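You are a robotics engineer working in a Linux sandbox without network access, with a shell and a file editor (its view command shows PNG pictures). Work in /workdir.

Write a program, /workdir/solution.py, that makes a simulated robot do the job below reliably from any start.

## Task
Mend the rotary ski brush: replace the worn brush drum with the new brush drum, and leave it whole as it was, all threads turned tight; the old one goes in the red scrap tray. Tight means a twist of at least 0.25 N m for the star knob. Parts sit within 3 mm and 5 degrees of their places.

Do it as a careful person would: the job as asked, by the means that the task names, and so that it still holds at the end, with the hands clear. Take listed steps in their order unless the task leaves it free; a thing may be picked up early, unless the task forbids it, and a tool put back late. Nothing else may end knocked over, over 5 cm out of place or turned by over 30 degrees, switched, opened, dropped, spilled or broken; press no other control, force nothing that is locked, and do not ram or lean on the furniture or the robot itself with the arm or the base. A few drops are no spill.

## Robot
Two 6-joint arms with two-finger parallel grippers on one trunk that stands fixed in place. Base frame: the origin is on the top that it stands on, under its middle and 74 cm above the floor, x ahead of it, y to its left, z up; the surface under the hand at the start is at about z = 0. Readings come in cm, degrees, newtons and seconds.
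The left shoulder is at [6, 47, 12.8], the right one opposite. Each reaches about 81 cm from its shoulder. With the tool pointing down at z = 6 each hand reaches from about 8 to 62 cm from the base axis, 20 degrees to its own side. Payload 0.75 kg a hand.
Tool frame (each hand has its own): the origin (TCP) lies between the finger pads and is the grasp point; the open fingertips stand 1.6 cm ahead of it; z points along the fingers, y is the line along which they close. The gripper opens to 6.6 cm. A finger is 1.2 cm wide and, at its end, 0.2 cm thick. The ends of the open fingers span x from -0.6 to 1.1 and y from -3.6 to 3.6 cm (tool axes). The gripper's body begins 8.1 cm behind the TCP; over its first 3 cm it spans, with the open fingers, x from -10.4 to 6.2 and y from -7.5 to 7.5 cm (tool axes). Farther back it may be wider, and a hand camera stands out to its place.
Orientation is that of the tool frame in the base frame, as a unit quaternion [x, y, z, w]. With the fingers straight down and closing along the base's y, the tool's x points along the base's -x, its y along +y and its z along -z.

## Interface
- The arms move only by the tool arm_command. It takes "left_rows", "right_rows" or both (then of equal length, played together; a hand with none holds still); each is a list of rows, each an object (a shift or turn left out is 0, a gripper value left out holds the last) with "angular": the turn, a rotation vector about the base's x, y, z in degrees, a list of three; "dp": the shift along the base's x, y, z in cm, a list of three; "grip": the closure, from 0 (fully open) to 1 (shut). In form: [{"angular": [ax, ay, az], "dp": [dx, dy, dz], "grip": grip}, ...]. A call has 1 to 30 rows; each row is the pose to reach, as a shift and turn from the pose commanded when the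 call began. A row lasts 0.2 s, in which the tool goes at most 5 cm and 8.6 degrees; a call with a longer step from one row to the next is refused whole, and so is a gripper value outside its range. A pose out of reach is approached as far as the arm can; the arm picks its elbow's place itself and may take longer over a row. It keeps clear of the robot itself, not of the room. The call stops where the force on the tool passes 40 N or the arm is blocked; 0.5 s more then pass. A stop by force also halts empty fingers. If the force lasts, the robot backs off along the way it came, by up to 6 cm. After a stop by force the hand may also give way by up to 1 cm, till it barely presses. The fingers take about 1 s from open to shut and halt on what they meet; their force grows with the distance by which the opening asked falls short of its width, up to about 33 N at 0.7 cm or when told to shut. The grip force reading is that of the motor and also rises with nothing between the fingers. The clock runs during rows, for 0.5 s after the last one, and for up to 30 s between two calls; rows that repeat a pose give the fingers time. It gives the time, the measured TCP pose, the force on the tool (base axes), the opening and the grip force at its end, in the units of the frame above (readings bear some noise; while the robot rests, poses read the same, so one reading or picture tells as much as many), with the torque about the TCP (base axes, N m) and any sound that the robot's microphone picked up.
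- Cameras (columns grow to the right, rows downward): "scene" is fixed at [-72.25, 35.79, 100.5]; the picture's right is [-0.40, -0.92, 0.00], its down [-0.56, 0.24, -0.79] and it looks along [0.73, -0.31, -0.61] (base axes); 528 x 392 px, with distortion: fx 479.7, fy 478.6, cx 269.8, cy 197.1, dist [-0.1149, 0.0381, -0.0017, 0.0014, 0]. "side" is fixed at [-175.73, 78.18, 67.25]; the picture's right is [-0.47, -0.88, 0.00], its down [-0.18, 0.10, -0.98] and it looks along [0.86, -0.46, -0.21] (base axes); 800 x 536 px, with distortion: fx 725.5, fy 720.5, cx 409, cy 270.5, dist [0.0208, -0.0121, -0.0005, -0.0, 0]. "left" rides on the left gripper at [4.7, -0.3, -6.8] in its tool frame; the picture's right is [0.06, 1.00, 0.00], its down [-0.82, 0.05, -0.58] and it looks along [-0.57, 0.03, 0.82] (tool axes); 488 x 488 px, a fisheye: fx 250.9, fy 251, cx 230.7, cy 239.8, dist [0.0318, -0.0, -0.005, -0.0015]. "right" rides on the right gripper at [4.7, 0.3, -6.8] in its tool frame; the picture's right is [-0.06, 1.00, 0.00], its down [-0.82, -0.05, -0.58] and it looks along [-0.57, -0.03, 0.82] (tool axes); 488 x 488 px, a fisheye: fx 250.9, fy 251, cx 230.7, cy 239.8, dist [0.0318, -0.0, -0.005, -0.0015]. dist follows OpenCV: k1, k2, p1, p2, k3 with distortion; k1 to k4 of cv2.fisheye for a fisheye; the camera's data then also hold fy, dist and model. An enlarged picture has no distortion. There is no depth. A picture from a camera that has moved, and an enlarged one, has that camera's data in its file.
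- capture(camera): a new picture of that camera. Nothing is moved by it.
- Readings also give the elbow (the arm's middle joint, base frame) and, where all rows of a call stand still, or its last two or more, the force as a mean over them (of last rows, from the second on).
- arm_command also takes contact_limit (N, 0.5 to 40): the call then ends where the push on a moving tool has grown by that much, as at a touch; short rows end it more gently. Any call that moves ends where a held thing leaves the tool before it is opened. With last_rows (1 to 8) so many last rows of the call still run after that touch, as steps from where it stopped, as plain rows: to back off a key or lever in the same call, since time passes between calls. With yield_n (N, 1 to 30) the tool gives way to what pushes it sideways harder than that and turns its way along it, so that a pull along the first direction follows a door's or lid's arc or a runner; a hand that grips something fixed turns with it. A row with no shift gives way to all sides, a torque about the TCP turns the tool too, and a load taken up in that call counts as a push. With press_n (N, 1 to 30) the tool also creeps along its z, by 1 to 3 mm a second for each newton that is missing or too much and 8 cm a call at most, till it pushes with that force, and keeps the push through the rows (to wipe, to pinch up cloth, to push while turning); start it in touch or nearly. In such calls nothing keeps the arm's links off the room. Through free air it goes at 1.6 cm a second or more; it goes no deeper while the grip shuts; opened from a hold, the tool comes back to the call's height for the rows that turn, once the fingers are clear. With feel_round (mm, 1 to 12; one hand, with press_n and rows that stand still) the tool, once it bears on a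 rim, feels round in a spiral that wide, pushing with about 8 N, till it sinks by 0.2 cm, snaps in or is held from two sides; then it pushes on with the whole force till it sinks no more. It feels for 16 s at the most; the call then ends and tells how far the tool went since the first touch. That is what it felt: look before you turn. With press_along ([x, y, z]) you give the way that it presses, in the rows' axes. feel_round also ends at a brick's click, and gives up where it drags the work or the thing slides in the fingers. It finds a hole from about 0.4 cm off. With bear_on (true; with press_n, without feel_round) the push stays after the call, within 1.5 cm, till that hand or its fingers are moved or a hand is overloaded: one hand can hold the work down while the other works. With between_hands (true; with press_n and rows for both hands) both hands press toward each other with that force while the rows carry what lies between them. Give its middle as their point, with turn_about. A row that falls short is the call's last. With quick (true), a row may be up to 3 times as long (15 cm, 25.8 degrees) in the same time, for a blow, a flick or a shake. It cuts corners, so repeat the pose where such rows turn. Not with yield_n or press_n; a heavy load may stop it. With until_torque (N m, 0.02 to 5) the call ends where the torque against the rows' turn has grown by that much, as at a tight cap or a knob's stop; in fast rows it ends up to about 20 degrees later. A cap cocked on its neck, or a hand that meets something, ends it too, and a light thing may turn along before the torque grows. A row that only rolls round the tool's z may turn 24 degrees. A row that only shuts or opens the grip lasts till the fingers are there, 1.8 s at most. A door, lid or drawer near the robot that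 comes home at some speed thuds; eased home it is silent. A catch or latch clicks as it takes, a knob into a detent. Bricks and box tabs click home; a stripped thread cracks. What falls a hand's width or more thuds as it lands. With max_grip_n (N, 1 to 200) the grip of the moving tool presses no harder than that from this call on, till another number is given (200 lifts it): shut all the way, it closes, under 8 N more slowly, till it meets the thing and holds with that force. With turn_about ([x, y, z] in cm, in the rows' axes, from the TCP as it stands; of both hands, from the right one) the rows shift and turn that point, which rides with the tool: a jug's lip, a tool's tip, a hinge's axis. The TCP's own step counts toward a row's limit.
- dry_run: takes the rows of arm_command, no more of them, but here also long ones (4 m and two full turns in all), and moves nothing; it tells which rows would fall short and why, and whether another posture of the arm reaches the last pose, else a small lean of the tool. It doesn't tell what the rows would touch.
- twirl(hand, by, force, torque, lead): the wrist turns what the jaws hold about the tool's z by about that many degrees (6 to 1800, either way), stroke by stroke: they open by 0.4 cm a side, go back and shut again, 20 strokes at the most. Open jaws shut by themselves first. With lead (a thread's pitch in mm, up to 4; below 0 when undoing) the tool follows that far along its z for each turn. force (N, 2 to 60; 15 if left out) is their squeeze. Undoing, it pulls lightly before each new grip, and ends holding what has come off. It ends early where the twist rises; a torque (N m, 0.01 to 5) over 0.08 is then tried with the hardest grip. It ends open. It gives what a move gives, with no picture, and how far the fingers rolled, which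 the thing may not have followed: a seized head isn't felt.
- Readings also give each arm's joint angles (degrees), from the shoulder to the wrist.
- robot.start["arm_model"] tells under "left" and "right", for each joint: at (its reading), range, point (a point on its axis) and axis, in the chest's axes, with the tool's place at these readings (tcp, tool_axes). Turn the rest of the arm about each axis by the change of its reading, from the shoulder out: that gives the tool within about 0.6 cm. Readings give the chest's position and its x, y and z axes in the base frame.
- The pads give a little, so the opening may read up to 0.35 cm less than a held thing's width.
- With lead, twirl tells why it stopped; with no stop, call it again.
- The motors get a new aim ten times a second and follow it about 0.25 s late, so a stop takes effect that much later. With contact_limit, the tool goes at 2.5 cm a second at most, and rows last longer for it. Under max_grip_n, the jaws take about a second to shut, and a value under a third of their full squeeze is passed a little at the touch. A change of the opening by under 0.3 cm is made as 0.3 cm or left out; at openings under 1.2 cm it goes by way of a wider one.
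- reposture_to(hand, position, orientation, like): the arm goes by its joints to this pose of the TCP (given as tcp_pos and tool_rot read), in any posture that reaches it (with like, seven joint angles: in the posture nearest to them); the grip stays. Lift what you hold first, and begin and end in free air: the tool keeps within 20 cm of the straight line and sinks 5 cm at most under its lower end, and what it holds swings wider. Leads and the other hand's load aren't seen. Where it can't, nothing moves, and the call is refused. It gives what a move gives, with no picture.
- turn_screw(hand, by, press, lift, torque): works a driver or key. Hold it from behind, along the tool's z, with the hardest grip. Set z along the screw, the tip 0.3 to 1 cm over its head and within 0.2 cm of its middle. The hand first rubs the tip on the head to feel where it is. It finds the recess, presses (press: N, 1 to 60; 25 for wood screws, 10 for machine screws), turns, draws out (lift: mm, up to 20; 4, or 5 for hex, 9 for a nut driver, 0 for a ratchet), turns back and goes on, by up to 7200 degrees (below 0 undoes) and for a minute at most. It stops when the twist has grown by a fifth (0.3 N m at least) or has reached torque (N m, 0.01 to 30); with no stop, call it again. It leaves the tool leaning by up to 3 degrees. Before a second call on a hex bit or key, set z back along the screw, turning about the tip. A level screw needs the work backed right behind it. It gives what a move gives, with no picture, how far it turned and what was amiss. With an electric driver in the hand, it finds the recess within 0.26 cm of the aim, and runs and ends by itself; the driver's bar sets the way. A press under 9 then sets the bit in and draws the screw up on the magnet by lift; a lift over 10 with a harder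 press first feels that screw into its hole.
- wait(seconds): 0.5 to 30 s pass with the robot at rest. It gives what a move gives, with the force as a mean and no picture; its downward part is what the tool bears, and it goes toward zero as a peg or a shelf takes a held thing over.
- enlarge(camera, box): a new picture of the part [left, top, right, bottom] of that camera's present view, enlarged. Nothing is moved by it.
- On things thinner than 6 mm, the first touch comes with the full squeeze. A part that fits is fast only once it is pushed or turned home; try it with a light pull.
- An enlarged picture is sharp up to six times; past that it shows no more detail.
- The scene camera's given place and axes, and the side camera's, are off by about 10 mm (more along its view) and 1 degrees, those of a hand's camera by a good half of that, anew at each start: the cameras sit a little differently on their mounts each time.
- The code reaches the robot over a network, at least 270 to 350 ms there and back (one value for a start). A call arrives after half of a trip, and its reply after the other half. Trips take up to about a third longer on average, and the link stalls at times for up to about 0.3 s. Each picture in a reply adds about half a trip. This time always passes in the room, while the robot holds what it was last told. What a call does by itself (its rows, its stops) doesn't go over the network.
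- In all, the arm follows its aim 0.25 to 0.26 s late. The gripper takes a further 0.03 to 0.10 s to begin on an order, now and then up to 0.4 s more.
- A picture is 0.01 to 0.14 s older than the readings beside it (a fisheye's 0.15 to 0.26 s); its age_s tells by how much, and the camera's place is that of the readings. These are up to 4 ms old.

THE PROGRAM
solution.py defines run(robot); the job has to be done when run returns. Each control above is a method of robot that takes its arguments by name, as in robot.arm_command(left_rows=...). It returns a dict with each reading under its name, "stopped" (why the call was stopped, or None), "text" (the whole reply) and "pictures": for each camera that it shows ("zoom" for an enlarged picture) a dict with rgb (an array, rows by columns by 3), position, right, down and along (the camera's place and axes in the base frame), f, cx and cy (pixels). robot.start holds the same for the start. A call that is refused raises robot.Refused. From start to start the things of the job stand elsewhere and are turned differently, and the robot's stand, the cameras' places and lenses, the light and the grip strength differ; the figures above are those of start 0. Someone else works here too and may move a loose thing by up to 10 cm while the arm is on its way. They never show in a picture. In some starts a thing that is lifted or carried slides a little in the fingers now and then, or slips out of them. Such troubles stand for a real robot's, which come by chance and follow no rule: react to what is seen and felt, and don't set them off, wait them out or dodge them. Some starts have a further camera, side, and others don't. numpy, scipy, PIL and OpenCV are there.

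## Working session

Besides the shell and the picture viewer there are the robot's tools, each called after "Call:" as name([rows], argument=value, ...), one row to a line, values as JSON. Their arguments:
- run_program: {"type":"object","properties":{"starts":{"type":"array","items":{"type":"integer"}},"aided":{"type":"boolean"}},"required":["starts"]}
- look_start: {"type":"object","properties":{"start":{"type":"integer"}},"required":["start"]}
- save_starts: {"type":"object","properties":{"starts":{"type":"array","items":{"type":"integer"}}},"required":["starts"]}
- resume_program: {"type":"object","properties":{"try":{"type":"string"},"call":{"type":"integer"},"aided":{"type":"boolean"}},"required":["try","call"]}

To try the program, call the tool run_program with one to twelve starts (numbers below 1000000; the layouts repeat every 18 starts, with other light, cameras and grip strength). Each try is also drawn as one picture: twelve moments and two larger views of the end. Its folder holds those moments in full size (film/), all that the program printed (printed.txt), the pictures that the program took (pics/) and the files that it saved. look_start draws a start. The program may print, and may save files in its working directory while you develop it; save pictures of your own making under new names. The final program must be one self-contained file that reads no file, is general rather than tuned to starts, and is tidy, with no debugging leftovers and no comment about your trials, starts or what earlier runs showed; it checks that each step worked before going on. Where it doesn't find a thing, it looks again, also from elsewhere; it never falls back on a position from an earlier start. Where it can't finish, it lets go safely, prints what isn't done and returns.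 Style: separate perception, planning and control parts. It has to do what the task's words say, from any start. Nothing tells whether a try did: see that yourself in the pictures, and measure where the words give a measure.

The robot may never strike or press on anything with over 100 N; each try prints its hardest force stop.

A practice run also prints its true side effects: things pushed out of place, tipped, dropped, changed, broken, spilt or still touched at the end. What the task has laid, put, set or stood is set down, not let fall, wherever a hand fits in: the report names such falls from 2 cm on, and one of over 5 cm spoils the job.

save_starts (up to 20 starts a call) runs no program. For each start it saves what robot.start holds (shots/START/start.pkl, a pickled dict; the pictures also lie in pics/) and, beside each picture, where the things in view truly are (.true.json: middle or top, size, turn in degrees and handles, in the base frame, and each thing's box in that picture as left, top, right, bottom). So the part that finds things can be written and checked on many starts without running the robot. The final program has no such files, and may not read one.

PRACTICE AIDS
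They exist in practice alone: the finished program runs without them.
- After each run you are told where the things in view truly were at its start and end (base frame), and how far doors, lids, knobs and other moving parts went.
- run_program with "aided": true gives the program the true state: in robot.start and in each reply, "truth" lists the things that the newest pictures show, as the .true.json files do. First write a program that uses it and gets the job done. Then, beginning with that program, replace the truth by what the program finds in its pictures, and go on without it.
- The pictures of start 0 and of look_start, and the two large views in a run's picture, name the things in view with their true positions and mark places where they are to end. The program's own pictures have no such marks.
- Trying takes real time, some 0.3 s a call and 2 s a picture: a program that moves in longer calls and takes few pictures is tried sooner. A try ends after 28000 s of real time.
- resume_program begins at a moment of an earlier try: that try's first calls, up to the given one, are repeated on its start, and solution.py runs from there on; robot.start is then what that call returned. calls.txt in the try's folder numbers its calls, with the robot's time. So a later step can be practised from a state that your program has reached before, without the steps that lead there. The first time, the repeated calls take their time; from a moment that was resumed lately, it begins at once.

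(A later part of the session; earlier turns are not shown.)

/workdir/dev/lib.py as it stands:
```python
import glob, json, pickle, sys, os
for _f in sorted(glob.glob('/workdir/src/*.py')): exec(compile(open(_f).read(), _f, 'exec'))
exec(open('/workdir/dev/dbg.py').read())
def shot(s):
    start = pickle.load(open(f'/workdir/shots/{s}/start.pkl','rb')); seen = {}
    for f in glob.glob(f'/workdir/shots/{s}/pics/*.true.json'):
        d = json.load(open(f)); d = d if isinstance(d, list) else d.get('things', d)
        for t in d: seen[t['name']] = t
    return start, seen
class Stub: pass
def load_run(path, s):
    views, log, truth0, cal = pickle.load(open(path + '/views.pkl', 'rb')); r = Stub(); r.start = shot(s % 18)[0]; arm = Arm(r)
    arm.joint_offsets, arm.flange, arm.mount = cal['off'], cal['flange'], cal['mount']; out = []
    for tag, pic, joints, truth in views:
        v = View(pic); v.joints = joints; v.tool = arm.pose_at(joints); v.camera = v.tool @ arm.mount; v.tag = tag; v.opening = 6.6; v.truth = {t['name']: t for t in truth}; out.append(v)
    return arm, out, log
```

View /workdir/start0/pics/000_scene.png

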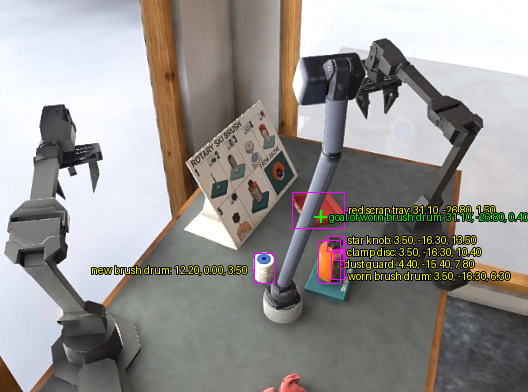

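```bash
cd /workdir && for r in 020_start3 021_start3; do echo == $r; cut -c1-200 runs/$r/printed.txt | head -50; done; echo; tail -22 runs/023_start3/printed.txt | cut -c1-200
```

```text
== 020_start3
clamp disc 0.9931066632270813 0.8125 [ 30.87 -54.36  -0.02] -5.0795772971250005e-08
at err [-0.04  0.22  0.05] F [-3.   4.2  2.5] w 6.55 | [31.4, -54.9, 0.6] -129.0 0 0.0 | [3.3, -16.3] -43.0 0
grip err [0.07 0.08 0.03] F [-4.1  4.3  0.3] w 4.26 | [31.4, -55.0, 0.6] -129.0 0 0.0 | [3.3, -16.3] -43.0 0
held 0.6 [ 0.07  0.08 -0.05 -0.08 -0.05  0.  ] 0.8769508720574508
over 0.3 err [ 0.07  0.05 -0.27] F [4.3 6.  0.1] w 4.26 | [3.4, -16.0, 14.2] -49.0 0 13.5 | [3.3, -16.3] -43.0 0
  down err [-0.03  0.12  0.15] F [ 1.5 -0.5  8.4] w 4.26 | [3.3, -15.9, 13.8] -49.0 1 13.2 | [3.3, -16.3] -43.0 0
over 0.22 err [ 0.02 -0.03 -0.16] F [ 2.   5.3 -0.2] w 4.26 | [3.4, -16.2, 14.3] -49.0 0 13.6 | [3.3, -16.3] -43.0 0
  down err [-0.06 -0.14 -0.13] F [-1.5  0.9  3.1] w 4.26 | [3.3, -16.3, 13.5] -49.0 0 12.9 | [3.3, -16.3] -43.0 0
over 0.15 err [ 0.03 -0.04 -0.19] F [ 1.8  5.3 -0.1] w 4.26 | [3.4, -16.2, 14.2] -49.0 0 13.6 | [3.3, -16.3] -43.0 0
  down err [-0.02 -0.17 -0.17] F [-0.5  0.3  2.2] w 4.26 | [3.4, -16.3, 13.5] -49.0 0 12.9 | [3.3, -16.3] -43.0 0
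   >> 214 ['the right tool went since the first touch: [-0.54, -0.39, -3.39]', 'stopped in row 3 (right hand): it sank and bears again, or is held from two sides; the commanded pose is now the measure
felt err [-0.41  0.05 -3.88] F [ 0.4 -1.   0.8] w 4.26 | [3.2, -16.3, 10.4] -50.0 1 9.8 | [3.3, -16.3] -43.0 0
572.1
z 12 err [-0.01  0.09 -0.14] F [-0.8  0.4 -4.5] w 4.26 | [3.4, -16.2, 12.8] -49.0 0 12.2 | [3.3, -16.3] -43.0 0
z 11 err [ 0.04 -0.03  0.  ] F [-1.   0.3  2.8] w 4.26 | [3.4, -16.4, 11.9] -49.0 0 11.3 | [3.3, -16.3] -43.0 0
z 9.7 err [-0.01 -0.   -0.01] F [1.1 1.9 2. ] w 4.26 | [3.4, -16.3, 10.6] -48.0 0 10.0 | [3.3, -16.3] -43.0 0
dust guard 0.9922776818275452 0.9878048780487805 [ 49.2  -49.98   0.24] -116.10958516279452
at err [0.06 0.42 0.01] F [1.7 0.2 3.3] w 6.55 | [50.9, -51.2, 4.6] -117.0 0 0.0 | [3.3, -16.3] -43.0 0
grip err [ 0.05  0.38 -0.07] F [4.2 0.5 3.7] w 2.15 | [50.9, -51.3, 4.6] -114.0 0 0.0 | [3.3, -16.3] -43.0 0
held 0.6829268292682927 [ 0.1   0.07 -0.01  0.27  0.28  2.39] 0.07490163623515357
over err [ 0.06 -0.08 -0.07] F [-1.6 -5.6 -1.9] w 2.15 | [4.2, -15.5, 10.3] -43.0 0 5.7 | [3.3, -16.3] -43.0 0
z 4.8 err [ 0.04 -0.07  0.03] F [0.9 0.3 2.6] w 2.15 | [4.2, -15.5, 9.5] -43.0 0 4.8 | [3.3, -16.3] -43.0 0
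z 4 err [ 0.01 -0.11  0.11] F [0.1 1.4 3.6] w 2.15 | [4.2, -15.5, 8.7] -43.0 1 4.1 | [3.3, -16.3] -43.0 0
z 3.1 err [ 0.03 -0.1   0.11] F [1.5 0.2 3.2] w 2.15 | [4.2, -15.5, 7.8] -43.0 0 3.2 | [3.3, -16.3] -43.0 0
let go err [ 0.07 -0.02  0.24] F [-0.8 -4.4 -1. ] w 3.24 | [4.2, -15.5, 7.8] -43.0 0 3.2 | [3.3, -16.3] -43.0 0
star knob 0.6111232042312622 0.875 [ 35.74 -47.72   0.27] 28.13234178077564
at err [ 0.03  0.07 -0.06] F [-5.3  2.7  2.6] w 6.6 | [36.4, -48.3, 1.2] -152.0 0 0.0 | [3.3, -16.3] -43.0 0
grip err [ 0.11 -0.02 -0.05] F [-2.   1.   1.3] w 3.54 | [36.4, -48.3, 1.2] -152.0 0 0.0 | [3.3, -16.3] -43.0 0
held 0.7916666666666666 [ 0.03  0.14 -0.06  0.04  0.02 -0.01] 0.3145324889429317
over err [ 0.07 -0.05 -0.1 ] F [2.8 7.9 0.1] w 3.54 | [3.4, -16.4, 14.6] -43.0 0 13.5 | [3.3, -16.3] -43.0 0
saved state.pkl at call 254
== 021_start3
over err [ 0.08 -0.12  0.13 -0.11] F [0.9 0.5 2.6] Tz -0.06 w 3.54 kz 13.64 | [3.4, -16.4, 14.8] -44.0 1 13.6 | -43.0 [3.3, -16.3] -43.0 0
over err [ 0.04 -0.18 -0.   -0.13] F [1.  0.  1.6] Tz -0.05 w 3.54 kz 13.51 | [3.4, -16.5, 14.6] -44.0 0 13.5 | -43.0 [3.3, -16.3] -43.0 0
over err [ 0.01 -0.13 -0.01 -0.07] F [0.9 0.8 2.3] Tz 0.0 w 3.54 kz 13.50 | [3.3, -16.4, 14.6] -44.0 1 13.5 | -43.0 [3.3, -16.3] -43.0 0
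z 0 err [-0.   -0.03  0.06  0.04] F [-0.9 -1.7  0.5] Tz -0.08 w 3.54 kz 13.28 | [3.3, -16.3, 14.4] -43.0 1 13.2 | -43.0 [3.3, -16.3] -43.0 0
z -0.2 err [ 0.01 -0.01  0.12 -0.07] F [3.8 7.  8.5] Tz 0.13 w 3.54 kz 13.13 | [3.3, -16.3, 14.3] -43.0 0 13.1 | -43.0 [3.3, -16.3] -43.0 0
z -0.4 err [ 0.02 -0.02  0.32 -0.17] F [1.9 5.6 9.7] Tz 0.09 w 3.54 kz 13.14 | [3.3, -16.3, 14.3] -43.0 0 13.1 | -43.0 [3.3, -16.3] -43.0 0
0 turned err [-0.01 -0.03  0.26  0.2 ] F [2.3 6.6 2.1] Tz 0.12 w 3.54 kz 13.07 | [3.3, -16.3, 14.3] -103.0 0 13.1 | -43.0 [3.3, -16.3] -43.0 0
   pull err [ 0.03 -0.07  0.28 -0.03] F [ -2.7  10.  -12. ] Tz -0.08 w 3.54 kz 13.09 | [3.4, -16.3, 14.3] -103.0 0 13.1 | -43.0 [3.4, -16.3] -43.0 0
   back err [ 0.01 -0.05  0.28 -0.19] F [-0.3  7.8 -1.4] Tz 0.19 w 3.54 kz 13.09 | [3.3, -16.3, 14.3] -103.0 0 13.1 | -43.0 [3.3, -16.3] -43.0 0
   open err [-0.   -0.09  0.23 -0.13] F [-0.1  2.8  0.9] Tz -0.09 w 5.44 kz 13.04 | [3.4, -16.3, 14.3] -103.0 0 13.1 | -43.0 [3.4, -16.3] -44.0 0
   return err [ 0.34  0.07  0.22 -0.21] F [-1.  -6.3 -1.3] Tz -0.06 w 5.44 kz 13.29 | [3.4, -16.3, 14.3] -103.0 0 13.1 | -43.0 [3.4, -16.3] -44.0 0
   grip err [0.36 0.11 0.21 0.01] F [-1.5 -5.2 -0.4] Tz -0.15 w 3.54 kz 13.28 | [3.4, -16.3, 14.3] -103.0 0 13.1 | -43.0 [3.4, -16.3] -44.0 0
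1 turned err [ 0.28 -0.25  0.36  0.07] F [ 6.2 -3.4  7.5] Tz 0.2 w 3.55 kz 13.18 | [3.4, -16.3, 14.2] -163.0 0 13.1 | -43.0 [3.4, -16.3] -44.0 0
   pull err [ 0.28 -0.25  0.37 -0.34] F [ 2.9 -6.8 -7.3] Tz 0.12 w 3.55 kz 13.19 | [3.4, -16.3, 14.2] -164.0 0 13.1 | -43.0 [3.4, -16.3] -44.0 0
   back err [ 0.27 -0.25  0.37 -0.16] F [ 5.  -5.7  7.6] Tz -0.13 w 3.54 kz 13.19 | [3.4, -16.3, 14.2] -163.0 0 13.1 | -43.0 [3.4, -16.3] -44.0 0
   open err [-0.13 -0.17  0.38  0.25] F [ 1.6 -0.3  3.6] Tz 0.11 w 5.44 kz 13.20 | [3.4, -16.3, 14.2] -163.0 0 13.1 | -43.0 [3.4, -16.3] -44.0 0
   return err [ 0.03  0.03  0.2  -0.1 ] F [-1.5 -7.  -0.7] Tz -0.15 w 5.44 kz 13.37 | [3.4, -16.3, 14.2] -163.0 0 13.1 | -43.0 [3.4, -16.3] -44.0 0
   grip err [0.06 0.   0.18 0.27] F [-0.3 -5.3  1.1] Tz -0.19 w 3.54 kz 13.35 | [3.4, -16.3, 14.2] -163.0 0 13.1 | -43.0 [3.4, -16.3] -44.0 0
2 turned err [ 0.06 -0.05  0.34  0.25] F [4.6 1.4 4.3] Tz 0.1 w 3.54 kz 13.27 | [3.4, -16.3, 14.2] 137.0 0 13.1 | -43.0 [3.4, -16.3] -44.0 0
   pull err [ 0.04 -0.05  0.36 -0.21] F [ -1.2   5.2 -12.2] Tz -0.15 w 3.54 kz 13.29 | [3.3, -16.3, 14.2] 136.0 0 13.1 | -43.0 [3.3, -16.3] -44.0 0
   back err [ 0.05 -0.05  0.36  0.06] F [-0.6  3.2  2.1] Tz -0.16 w 3.54 kz 13.28 | [3.4, -16.3, 14.2] 137.0 0 13.1 | -43.0 [3.4, -16.3] -44.0 0
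   open err [ 0.04 -0.16  0.18 -0.11] F [1.6 2.4 1.2] Tz 0.05 w 5.44 kz 13.10 | [3.4, -16.3, 14.2] 137.0 0 13.1 | -43.0 [3.4, -16.3] -44.0 0
   return err [-0.02 -0.01  0.06 -0.04] F [-0.8 -5.5 -0.9] Tz -0.1 w 5.44 kz 13.32 | [3.4, -16.3, 14.2] 137.0 0 13.1 | -43.0 [3.4, -16.3] -44.0 0
   grip err [-0.02 -0.02  0.08  0.2 ] F [-1.  -3.9  0.3] Tz -0.13 w 3.54 kz 13.35 | [3.4, -16.3, 14.2] 137.0 0 13.1 | -43.0 [3.4, -16.3] -44.0 0
3 turned err [-0.    0.01  0.26  0.24] F [4.  4.6 2.5] Tz 0.15 w 3.54 kz 13.28 | [3.4, -16.3, 14.2] 77.0 0 13.0 | -43.0 [3.4, -16.3] -44.0 0
   pull err [-0.   -0.04  0.29  0.16] F [ -2.1   8.4 -10.4] Tz -0.07 w 3.54 kz 13.31 | [3.4, -16.3, 14.2] 77.0 0 13.1 | -43.0 [3.3, -16.3] -43.0 0
   back err [-0.02 -0.02  0.27  0.18] F [-0.3 10.  -2.9] Tz 0.11 w 3.54 kz 13.29 | [3.3, -16.3, 14.2] 77.0 0 13.0 | -43.0 [3.3, -16.3] -43.0 0
   open err [-0.04 -0.12  0.23  0.52] F [0.2 4.1 1.1] Tz -0.03 w 5.44 kz 13.25 | [3.3, -16.3, 14.2] 77.0 0 13.0 | -43.0 [3.3, -16.3] -43.0 0
   return err [ 0.01 -0.03  0.1  -0.02] F [-0.8 -4.6 -0.8] Tz -0.11 w 5.44 kz 13.38 | [3.3, -16.3, 14.2] 77.0 0 13.0 | -43.0 [3.3, -16.3] -43.0 0
   grip err [ 0.02 -0.02  0.13  0.17] F [-2.5 -4.8  0.3] Tz -0.15 w 3.54 kz 13.41 | [3.3, -16.3, 14.2] 77.0 0 13.0 | -43.0 [3.3, -16.3] -43.0 0
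saved state.pkl at call 289

33 turned err [ 0.03 -0.04 -0.13  0.52] F [ 3.2  9.6 -1.8] T [-0.21 -0.14  0.17] w 3.55 | 134.0 12.4 | -43.0 [3.3, -16.3] -43.0 0
   return err [0.01 0.07 0.   0.16] F [-1.5 -6.   0.5] T [ 0.06  0.   -0.13] w 5.35 | 133.0 12.4 | -43.0 [3.3, -16.3] -43.0 0
34 turned err [ 0.07 -0.06 -0.03 -0.06] F [ 4.   8.6 -0.9] T [-0.32 -0.01  0.14] w 3.57 | 73.0 12.4 | -43.0 [3.3, -16.3] -43.0 0
   return err [-0.12 -0.02  0.02  0.08] F [-0.9 -5.6  0. ] T [ 0.06 -0.01 -0.12] w 5.37 | 73.0 12.4 | -43.0 [3.3, -16.3] -43.0 0
saved state.pkl at call 350
35 7.5 err [-0.09 -0.    0.04  0.58] F [2.5 6.5 0.9] T [-0.02  0.    0.16] w 3.55 | 65.0 12.4 | -43.0 [3.3, -16.3] -43.0 0
35 15.0 err [-0.06 -0.    0.03  0.49] F [2.2 7.  0.2] T [ 0.02 -0.09  0.19] w 3.55 | 58.0 12.4 | -43.0 [3.3, -16.3] -43.0 0
35 22.5 err [-0.05  0.01  0.02  0.55] F [ 2.3  6.7 -0.2] T [0.06 0.03 0.18] w 3.55 | 51.0 12.4 | -43.0 [3.3, -16.3] -43.0 0
35 30.0 err [-0.06  0.01  0.01  0.37] F [ 1.3  9.2 -0.6] T [-0.11  0.    0.14] w 3.55 | 43.0 12.4 | -43.0 [3.3, -16.3] -43.0 0
35 37.5 err [-0.07  0.04 -0.    0.07] F [1.1 9.7 0. ] T [-0.28 -0.08  0.23] w 3.55 | 35.0 12.4 | -43.0 [3.3, -16.3] -43.0 0
35 45.0 err [-0.06  0.04 -0.01 -0.1 ] F [ 1.8 11.2 -2. ] T [-0.05  0.13  0.18] w 3.55 | 28.0 12.4 | -43.0 [3.3, -16.3] -43.0 0
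35 52.5 err [-0.04  0.04 -0.01  0.04] F [ 3.7  9.6 -1.4] T [-0.34  0.04  0.25] w 3.55 | 20.0 12.4 | -43.0 [3.3, -16.3] -43.0 0
35 60.0 err [-0.03  0.03 -0.04  0.29] F [ 2.9 11.9 -0.7] T [-0.15 -0.04  0.25] w 3.55 | 13.0 12.4 | -43.0 [3.3, -16.3] -43.0 0
   return err [ 0.08  0.06  0.02 -0.09] F [-1.5 -6.  -1.1] T [ 0.03  0.04 -0.11] w 5.35 | 13.0 12.4 | -43.0 [3.3, -16.3] -43.0 0
36 7.5 err [0.1  0.05 0.05 0.61] F [2.4 7.  1.5] T [-0.11  0.03  0.33] w 3.57 | 6.0 12.4 | -43.0 [3.3, -16.3] -43.0 0
36 15.0 err [ 0.09 -0.    0.07  0.65] F [2.8 8.9 1.1] T [-0.28  0.01  0.46] w 3.57 | -1.0 12.4 | -43.0 [3.3, -16.3] -43.0 0
36 22.5 err [ 0.06 -0.01  0.06  0.55] F [3.3 7.  2.4] T [-0.15  0.07  0.56] w 3.55 | -8.0 12.4 | -43.0 [3.3, -16.3] -43.0 0
36 30.0 err [ 0.   -0.03  0.05  1.14] F [3.4 7.1 0.2] T [-0.01 -0.07  0.7 ] w 3.55 | -13.0 12.4 | -43.0 [3.3, -16.3] -43.0 0
36 37.5 err [-0.13 -0.04  0.02  1.21] F [2.9 9.4 0.8] T [-0.04 -0.08  0.79] w 3.55 | -16.0 12.4 | -43.0 [3.3, -16.3] -43.0 0
36 45.0 err [-0.12 -0.05  0.01  1.56] F [ 2.   8.5 -0.2] T [-0.1   0.08  0.9 ] w 3.57 | -21.0 12.4 | -44.0 [3.4, -16.4] -44.0 0
36 52.5 err [-0.06 -0.13 -0.01  1.41] F [ 4.1  9.7 -0.4] T [-0.18  0.07  0.96] w 3.6 | -27.0 12.4 | -47.0 [3.5, -16.5] -47.0 0
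open err [ -0.1   -0.23  -0.04 -52.21] F [ 3.6  5.5 -0.2] T [-0.09 -0.05  0.16] w 5.38 | -27.0 12.4 | -47.0 [3.5, -16.5] -47.0 0
```

```bash
cd /workdir && cat dev/e14.py dev/e15.py; for r in 017_start3 019_start3; do echo == $r; cut -c1-200 runs/$r/printed.txt | head -40; done
```

```text
HEX = lambda r, z, c: polyline([r*heading(60*k)+z*UP for k in range(6)], 5, c, closed=True)
DRUM = circle(1.87, 7, 48, BLUE) + HEX(0.62, 7, DARK)
def run(robot):
    robot = Spy(robot); arm, kw = load_state(robot, '/workdir/runs/016_start3/state.pkl'); stand = kw['stand']
    arm.grip(0); views = []
    S = stand[:3,3].copy(); y0 = yaw_of(stand); L = 42
    cal = lambda p: swung(pose(np.r_[p[:2], 0]), [6,-47,0], 1.6)[:3,3]
    def rep(tag, tgt, *names):
        print(tag, 'err', gap(arm.pose, tgt), 'F', arm.force, 'w', arm.opening, 't', arm.reply['t']); robot.show(*names)
    def hand(axis, z, az, back=0.0): return pose(np.r_[axis[:2], z] + back*heading(az), leaning(az, L))
    tray = cal([24.4,-24.6]); name = 'worn brush drum'
    arm.go(hand(tray, 21, -14)); arm.go(hand(tray, 7, -14)); arm.go(hand(tray, 5.8, -14), free=False); rep('down', hand(tray, 5.9, -14), name)
    arm.grip(6.6); arm.go(hand(tray, 18, -14)); rep('left', hand(tray, 18, -14), name)
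    arm.go(hand(S+[9,-3,0], 16, -14)); keep(views, 'side', arm.look_at(S+[0,0,9], 6))
    arm.go(hand(S, 19, -14)); v = arm.look_at(S+[0,0,11], 6); keep(views, 'bare', v); keep(views, 'bare zoom', arm.look_at(S+[0,0,13], 2))
    stand, q = fit_pose(v, PLATE+circle(0.3, 13.2, 30)+circle(0.4, 13.1, 30), stand, (1,1,.1,.2,.2,3), (12,8,5,3,2), (0,0,13)); print('stand', q, stand[:3,3], yaw_of(stand))
    S = apply(stand, [0,0,13.2]); y0 = yaw_of(stand)
    D = cal([16.2,-36.3]); name = 'new brush drum'
    arm.swing(hand(D, 19, 21)); arm.go(hand(D, 11, 21)); v = arm.look_at(D+[0,0,7], 4); keep(views, 'new', v)
    g, sc = search_pose(v, DRUM, upright(D), grid((1.5,.1),(1.5,.1),(0,1)), np.arange(0,60,6), blur=2.5)
    drum, q = fit_pose(v, DRUM, g, (1,1,.3,.1,.1,10), (8,5,3,2), (0,0,7)); print('drum', sc, q, drum[:3,3], yaw_of(drum))
    az = 21 + wrap(-14 + yaw_of(drum) - y0 - 21, 60); D = drum[:3,3]
    arm.go(hand(D, 8, az)); T = hand(D, 5.5, az); arm.go(T); rep('at', T, name); arm.grip(0); rep('gripped', T, name)
    held = inverse(arm.pose) @ upright(np.r_[D[:2], 0], yaw_of(drum))
    arm.go(hand(D, 21, az)); arm.swing(hand(S, 20.5, -14))
    v = arm.look_at(arm.pose[:3,3]+[0,0,1.5], 3.2); keep(views, 'held', v)
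    T, q = fit_pose(v, DRUM, v.tool @ held, (.5,.5,.3,.1,.1,5), (12,8,5,3,2), (0,0,7)); print('held', q, gap(T, v.tool@held), T[:3,3], yaw_of(T), tilt_of(T))
    held = inverse(v.tool) @ T
    goal = upright(np.r_[S[:2], 13.2], yaw_of(T) + wrap(y0 - yaw_of(T), 60))
    arm.go(moved(goal, [0,0,.6]) @ inverse(held)); rep('over', goal @ inverse(held), name, 'brush stand')
    keep(views, 'bore', arm.look_at(arm.pose[:3,3]+[0,0,1.5], 1.2))
    save_state(arm, 'state.pkl', stand=stand, held=held, goal=goal)
    pickle.dump(views, open('views.pkl', 'wb'))
    for z in (-0.4, -1, -2, -3, -3.5, -4, -4.5, -5, -7, -9, -10.4):
        T = moved(goal, [0,0,z]) @ inverse(held); arm.go(T, free=False); rep(f'z {13.2+z:.1f}', T, name, 'brush stand')
        if arm.pose[2,3] - T[2,3] > 0.5: break
    arm.look_at(arm.pose[:3,3]+[0,0,1.5], 3.2)
def run(robot):
    robot = Spy(robot); arm = Arm(robot); views = []
    print('fingers', calibrate_mount(arm, View(robot.start['pictures']['right'])), gap(arm.mount, arm.stated_mount), arm.pose[:3,3])
    keep(views, 'start', arm.view(robot.start['pictures']['right']))
    for p, az in (((42,-46,32), -60), ((36,-20,32), -60), ((16,-20,32), -20)):
        arm.swing(pose(p, leaning(az, 35)), 0); print(gap(arm.pose, pose(p, leaning(az, 35))), arm.sag)
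        keep(views, str(p), arm.look())
    pickle.dump((views, robot.truth), open('views.pkl', 'wb'))
== 017_start3
down err [-0.03 -0.08  0.11  0.56  0.06 -0.25] F [ 0.5 -0.4  1.9] w 5.24 t 479.9
       worn brush drum: [24.5, -24.5, 4.0] y-44.0 t0
left err [ 0.07  0.2  -0.18  0.73  0.39 -0.48] F [ 0.7  0.4 -3.6] w 6.6 t 483.2
       worn brush drum: [24.5, -24.4, 3.9] y-44.0 t0
stand 0.9928571428571429 [  2.47 -16.27   0.01] -43.08088302150711
drum 0.9962471127510071 1.0 [ 15.47 -36.04   0.03] 52.43199885139489
at err [-0.16 -0.01  0.19  0.67  0.54 -0.22] F [ 0.7 -0.5  2.7] w 6.6 t 496.5
       new brush drum: [16.2, -36.3, 3.5] y112.0 t0
gripped err [-0.21  0.02  0.14  0.59  0.61  0.04] F [-0.6  0.5  3.5] w 5.17 t 498.6
       new brush drum: [16.2, -36.2, 3.5] y112.0 t0
held 0.9487179487179487 [ 0.04  0.1   0.01 -0.   -0.01  0.15] [  2.98 -16.35  14.21] 16.65547206380411 1.961576932524736
over err [ 0.29  0.1   0.34 -0.39 -1.17 -0.26] F [-0.3  2.2  1.7] w 5.16 t 505.1
       new brush drum: [3.7, -16.2, 17.2] y76.0 t1 | brush stand: [3.3, -16.3, 6.6] y-43.0 t0
saved state.pkl at call 185
z 12.8 err [ 0.15  0.11 -0.2  -0.81 -0.42 -0.27] F [-0.7 -1.3  2.6] w 5.16 t 506.9
       new brush drum: [3.5, -16.2, 16.2] y76.0 t1 | brush stand: [3.3, -16.3, 6.6] y-43.0 t0
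z 12.2 err [ 0.13  0.07 -0.07 -0.22 -0.58  0.03] F [-0.2  1.8  1.6] w 5.16 t 508.1
       new brush drum: [3.5, -16.3, 15.8] y76.0 t1 | brush stand: [3.3, -16.3, 6.6] y-43.0 t0
z 11.2 err [ 0.13  0.08 -0.15 -0.39 -0.62 -0.32] F [ 0.1 -0.1  2.6] w 5.16 t 509.3
       new brush drum: [3.5, -16.2, 14.7] y76.0 t0 | brush stand: [3.3, -16.3, 6.6] y-43.0 t0
z 10.2 err [ 0.06 -0.12 -0.19 -0.48 -0.44 -0.09] F [-0.3  0.2  1.9] w 5.16 t 510.4
       new brush drum: [3.4, -16.4, 13.6] y76.0 t0 | brush stand: [3.3, -16.3, 6.6] y-43.0 t0
z 9.7 err [ 0.1  -0.04 -0.26 -0.56 -0.4  -0.25] F [0.  0.7 3. ] w 5.16 t 511.5
       new brush drum: [3.5, -16.4, 13.1] y76.0 t0 | brush stand: [3.3, -16.3, 6.6] y-43.0 t0
z 9.2 err [ 0.08  0.03 -0.19 -0.51 -0.28 -0.46] F [-0.6  0.   2.7] w 5.16 t 512.8
       new brush drum: [3.4, -16.3, 12.6] y76.0 t0 | brush stand: [3.3, -16.3, 6.6] y-43.0 t0
z 8.7 err [ 0.06 -0.01 -0.11 -0.57 -0.21 -0.49] F [-0.8  0.2  3.3] w 5.16 t 514.0
       new brush drum: [3.4, -16.3, 12.2] y76.0 t0 | brush stand: [3.3, -16.3, 6.6] y-43.0 t0
z 8.2 err [ 0.05  0.02 -0.1  -0.45 -0.31 -0.27] F [-1.4  1.1  2.6] w 5.16 t 515.1
       new brush drum: [3.4, -16.3, 11.7] y76.0 t0 | brush stand: [3.3, -16.3, 6.6] y-43.0 t0
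z 6.2 err [ 0.05 -0.06  0.09 -0.28 -0.37 -0.49] F [-0.8  2.8  3. ] w 5.16 t 516.2
       new brush drum: [3.4, -16.3, 9.9] y76.0 t0 | brush stand: [3.3, -16.3, 6.6] y-43.0 t0
z 4.2 err [ 0.05 -0.07  0.11 -0.19 -0.4  -0.65] F [-0.9  2.6  3. ] w 5.16 t 517.3
       new brush drum: [3.4, -16.3, 7.9] y76.0 t0 | brush stand: [3.3, -16.3, 6.6] y-43.0 t0
z 2.8 err [ 0.04 -0.07  0.09 -0.27 -0.26 -0.41] F [-1.2  1.6  2.9] w 5.16 t 518.6
       new brush drum: [3.4, -16.3, 6.5] y76.0 t0 | brush stand: [3.3, -16.3, 6.6] y-43.0 t0
== 019_start3
clamp disc 0.9904692769050598 0.825 [ 30.84 -54.37  -0.03] -1.0076265112342737e-07
Traceback (most recent call last):
  File "solution.py", line 604, in run
    held, yaw = fetch('clamp disc', DISC, (31.4,-54.9), 1.55, 1.2, 0.6, (0,), lambda y: -95)
                ~~~~~^^^^^^^^^^^^^^^^^^^^^^^^^^^^^^^^^^^^^^^^^^^^^^^^^^^^^^^^^^^^^^^^^^^^^^^
  File "solution.py", line 592, in fetch
    arm.go(moved(G, [0,0,1.2])); arm.go(G); rep('at', G, name); arm.grip(0); rep('grip', G, name)
                                            ~~~^^^^^^^^^^^^^^^
  File "solution.py", line 585, in rep
    print(tag, 'err', gap(arm.pose, tgt)[:3], 'F', arm.force, 'w', arm.opening, '|', t['centre'], t['yaw'], t['tilt'], t['foot_top_z'][0], '|', s['centre'][:2], s['yaw'], s['tilt'])
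                                                                                                                                                ~^^^^^^^^^^
TypeError: 'NoneType' object is not subscriptable
```

```bash
cd /workdir && cat dev/e21.py; cut -c1-260 runs/025_start34/printed.txt | head -30; cut -c1-260 runs/026_start34/printed.txt | head -40; cat dev/t5.py; for s in 18 20 22 24 25 30 34 35; do grep -h "calib\|drum az" runs/024_start$s/printed.txt | cut -c1-220; done
```

```text
import re
def run(robot):
    robot = Spy(robot); arm = Arm(robot); out = []
    arm.follow(arm.sweep(arm.pose, hand_pose((25,-30,20), -40)))
    origin = arm.chain.forward(arm.aim)
    for beta, z in ((45, 5.5), (45, 7.5), (45, 1.6), (90, 5.5), (45, 14)):
        for lean in (0, 15, 30, 42, 52, 62):
            line_ = f'b{beta} z{z} l{lean}:'
            for rel in (-150, -120, -90, -70, -50, -30, -10, 10, 40):
                poses = [pose(np.r_[arm.shoulder[:2], zz] + rho*heading(beta), leaning(beta+rel, lean)) for rho, zz in ((28, 15), (24, z), (8, z))]
                rows = [{'dp': g[:3].tolist(), 'angular': g[3:].tolist()} for g in (gap(p, origin) for p in poses)]
                try: t = robot.r.dry_run(right_rows=rows)['text']
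                except robot.Refused as e: t = 'refused'
                m = re.search(r'\(row (\d+): (.*?); short by ([\d.]+) cm and ([\d.]+)', t)
                line_ += '     ok ' if not m else f" {8+float(m.group(3)):5.1f}{'b' if 'body' in m.group(2) else 'j'}{' ' if m.group(1)=='3' else m.group(1)}"
                out.append(t)
            print(line_)
    pickle.dump(out, open('out.pkl', 'wb'))
(42, 5.5, 50, 14, "right hand would fall short: row 2, 3, 4, 5, 6, 7, 8, 9, 10, 11, 12, 13, 14, 15, 16, 17, 18 (row 2: the arm would meet the robot's body; short by 10.0 cm and 0.0 degrees; another posture of the arm reaches the last pose)")
{'stopped': None, 'right hand would fall short': "row 2, 3, 4 (row 2: the arm would meet the robot's body; short by 1.8 cm and 0.0 degrees; another posture of the arm reaches the last pose)", 'truth': [{'name': 'new brush drum', 'centre': [6.1, -32.8, 3.5], 's
b45 z5.5 l0:  14.5b   17.1b   17.1b   17.4b   16.9b   15.3b   13.6b   12.7b   15.4b 
b45 z5.5 l15:  15.8b   18.0b   17.3b   17.0b   16.2b   14.5b   13.2b   12.6b   14.5b 
b45 z5.5 l30:  22.4b   19.1b   17.1b   16.6b   15.5b   14.7b   13.6b   13.0b   14.9b 
b45 z5.5 l42:   9.3b2  19.6b   17.0b   16.3b   15.6b   14.9b   13.8b   13.1b   15.0b 
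b45 z5.5 l52:   9.3b2  20.0b   17.0b   16.2b   15.6b   15.0b   13.9b   13.2b   15.0b 
b45 z5.5 l62:   8.7b2  22.0b   17.1b   15.9b   15.6b   15.0b   13.9b   13.2b   15.0b 
b45 z7.5 l0:  13.7b   15.9b   16.4b   16.4b   15.9b   14.6b   13.3b   12.5b   14.8b 
b45 z7.5 l15:  14.0b   16.4b   16.4b   16.3b   15.7b   14.5b   13.4b   12.6b   14.5b 
b45 z7.5 l30:  16.5b   17.1b   16.5b   16.1b   15.4b   14.8b   13.7b   13.0b   14.9b 
b45 z7.5 l42:  23.8b   18.3b   16.6b   15.9b   15.6b   14.9b   13.8b   13.1b   15.0b 
b45 z7.5 l52:   9.2b2  19.5b   16.7b   15.8b   15.7b   15.0b   13.9b   13.3b   15.0b 
b45 z7.5 l62:   8.8b2  19.9b   16.8b   15.8b   15.7b   15.0b   13.9b   13.3b   15.0b 
b45 z1.6 l0:  15.5b   18.0b   17.7b   18.1b   17.9b   16.4b   14.6b   13.8b   16.6b 
b45 z1.6 l15:  22.4b   19.7b   18.9b   17.8b   16.9b   14.9b   13.1b   12.2b   15.1b 
b45 z1.6 l30:   8.6b2  21.1b   18.8b   17.1b   15.6b   13.9b   12.5b   11.6b   14.0b 
b45 z1.6 l42:   9.6b2  21.9b   18.5b   16.5b   15.1b   13.5b   12.1b   11.2b   13.5b 
b45 z1.6 l52:   8.7b2  22.0b   17.9b   16.2b   14.8b   13.2b   11.8b   11.0b   13.2b 
b45 z1.6 l62:   9.7b2  22.0b   17.3b   15.9b   14.5b   12.9b   11.5b   10.6b   12.9b 
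b90 z5.5 l0:  12.3b1  12.2b1  12.0b1  11.9b1  11.9b1  11.9b1  11.9b1  11.9b1  12.0b1
b90 z5.5 l15:  10.1b1   9.1b1   8.9b1   9.4b1  10.1b1  10.8b1  11.6b1  12.4b1  13.4b1
b90 z5.5 l30:  22.3b   18.1b   16.4b   15.3b   14.4b    9.9b1  11.4b1  12.7b1  14.4b1
b90 z5.5 l42:   9.3b2  18.1b   16.1b   15.0b   14.6b    9.3b1  11.3b1  13.0b1  14.9b1
b90 z5.5 l52:   9.3b2  19.8b   15.8b   15.0b   14.6b    8.9b1  11.2b1  13.1b1  15.3b1
b90 z5.5 l62:   8.4b2  21.0b   16.5b   15.0b   14.6b    8.6b1  11.1b1  13.1b1  15.5b1
b45 z14 l0:     ok      ok      ok      ok      ok      ok      ok      ok      ok 
b45 z14 l15:     ok      ok      ok      ok      ok      ok      ok      ok      ok 
b45 z14 l30:  11.6b   10.1b    8.9b      ok      ok      ok      ok      ok      ok 
b45 z14 l42:  14.0b   11.5b    9.4b      ok      ok      ok      ok      ok      ok 
b45 z14 l52:  16.5b   12.5b    9.9b      ok      ok      ok      ok      ok      ok 
b45 z14 l62:  18.4b   13.6b   10.5b    9.0b      ok      ok      ok      ok      ok 
exec(open('/workdir/dev/lib.py').read())
import time; DEBUG = len(sys.argv) > 1
rows = []; maps = []
for s in (18,20,22,24,25,30,34,35):
    arm, views, log = load_run(f'runs/024_start{s}', s); truth = views[-1].truth; views = views[:4]
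    tb = Table(); t0 = time.time(); tb.map_bare(views); txt = ''
    for th, n in ((STAND, 'star knob'), (NEW_DRUM, 'new brush drum'), (TRAY, 'red scrap tray')):
        T = find_thing(th, views, tb)
        if T is None: txt += f' {n} NONE'; continue
        tb.places[th] = T; txt += f" | {T[:2,3]-truth[n]['centre'][:2]} {wrap(yaw_of(T)-truth[n]['yaw'], th.period):.0f} {time.time()-t0:.1f}s"
    tb.map_clutter(); print(s, txt)
    row = []
    for v in views:
        im = v.rgb[:,:,::-1].copy(); b = bare_pixels(v); im[b] = im[b]*0.6 + [0,70,0]; f = finger_pixels(v); im[f] = im[f]*0.7+[0,0,70]; row.append(cv2.resize(im, (300,300), interpolation=cv2.INTER_AREA))
    m = np.zeros(MAP_SIZE+(3,), np.uint8); m[tb.bare] = (0,120,0); m[tb.clutter < 0] += np.array((0,0,200), np.uint8)
    if 'leaflet' in truth:
        d = block_distance(tb.cells+UP, upright(np.r_[truth['leaflet']['centre'][:2],0], truth['leaflet']['yaw']), (21,9.7,0,26)); m[np.abs(d)<0.5] = 255
    row.append(cv2.resize(m[::-1,::-1], (379,300), interpolation=cv2.INTER_NEAREST)); rows.append(np.hstack(row))
cv2.imwrite('tmp/m.png', np.vstack(rows[:4])); cv2.imwrite('tmp/m2.png', np.vstack(rows[4:]))
calib 7 stand [  4.12 -16.59  -0.02] [  3.5 -16.3   0. ] -46.1 off [ 0.    0.7   0.04 -3.31 -0.03  1.45] res [0.05 0.06 0.03 0.18 0.19 0.26]
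drum az -50 0.99 1.0 [-0.14 -0.34 -0.24 -0.01 -0.   -0.06]
calib 7 stand [ 10.41 -16.51   0.05] [ 10.6 -16.3   0. ] -45.6 off [ 0.    0.15 -0.08 -1.42  1.49 -0.5 ] res [0.08 0.04 0.03 0.1  0.14 0.13]
drum az -80 1.0 0.99 [-0.31 -0.69 -0.11 -0.   -0.   -1.12]
calib 6 stand [  5.27 -16.54   0.06] [  3.5 -16.3   0. ] -45.6 off [ 0.    0.85 -0.28 -2.22 -4.05 -0.03] res [0.07 0.1  0.06 0.22 0.24 0.24]
drum az -10 0.99 0.97 [ 0.14  0.33 -0.14 -0.    0.    3.4 ]
calib 7 stand [ 11.01 -16.22   0.07] [ 10.6 -16.3   0. ] -44.8 off [ 0.    0.66 -0.8   0.93 -0.72  0.75] res [0.11 0.07 0.04 0.75 1.47 0.23]
drum az -140 0.99 1.0 [ 0.29  0.88 -0.14 -0.    0.    1.17]
calib 7 stand [ 10.39 -15.92   0.06] [ 10.6 -16.3   0. ] -44.7 off [ 0.   -0.03 -0.1   2.73 -0.63 -0.63] res [0.02 0.04 0.06 0.13 0.14 0.17]
drum az 20 1.0 0.93 [ 0.21  0.36  0.03 -0.   -0.   -0.44]
calib 7 stand [ 11.04 -16.76  -0.05] [ 10.6 -16.3   0. ] -46.4 off [ 0.    0.47  0.36 -3.93  0.49 -0.68] res [0.07 0.11 0.02 0.24 0.33 0.13]
drum az -30 0.99 1.0 [-0.21 -0.52 -0.17 -0.   -0.   -0.41]
calib 7 stand [  7.06 -12.85   0.09] [  7.1 -12.7   0. ] -45.3 off [ 0.   -0.22 -0.02  0.39  0.   -0.46] res [0.02 0.04 0.05 0.19 0.14 0.18]
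drum az 30 0.99 1.0 [ 0.04 -0.12  0.08  0.    0.   -0.84]
calib 7 stand [ 10.09 -16.57   0.02] [ 10.6 -16.3   0. ] -46.1 off [ 0.    0.1   0.22 -2.02  2.46  1.17] res [0.06 0.05 0.05 0.35 0.24 0.12]
drum az -110 0.99 1.0 [-0.05 -0.92 -0.17 -0.01  0.   -1.97]
```

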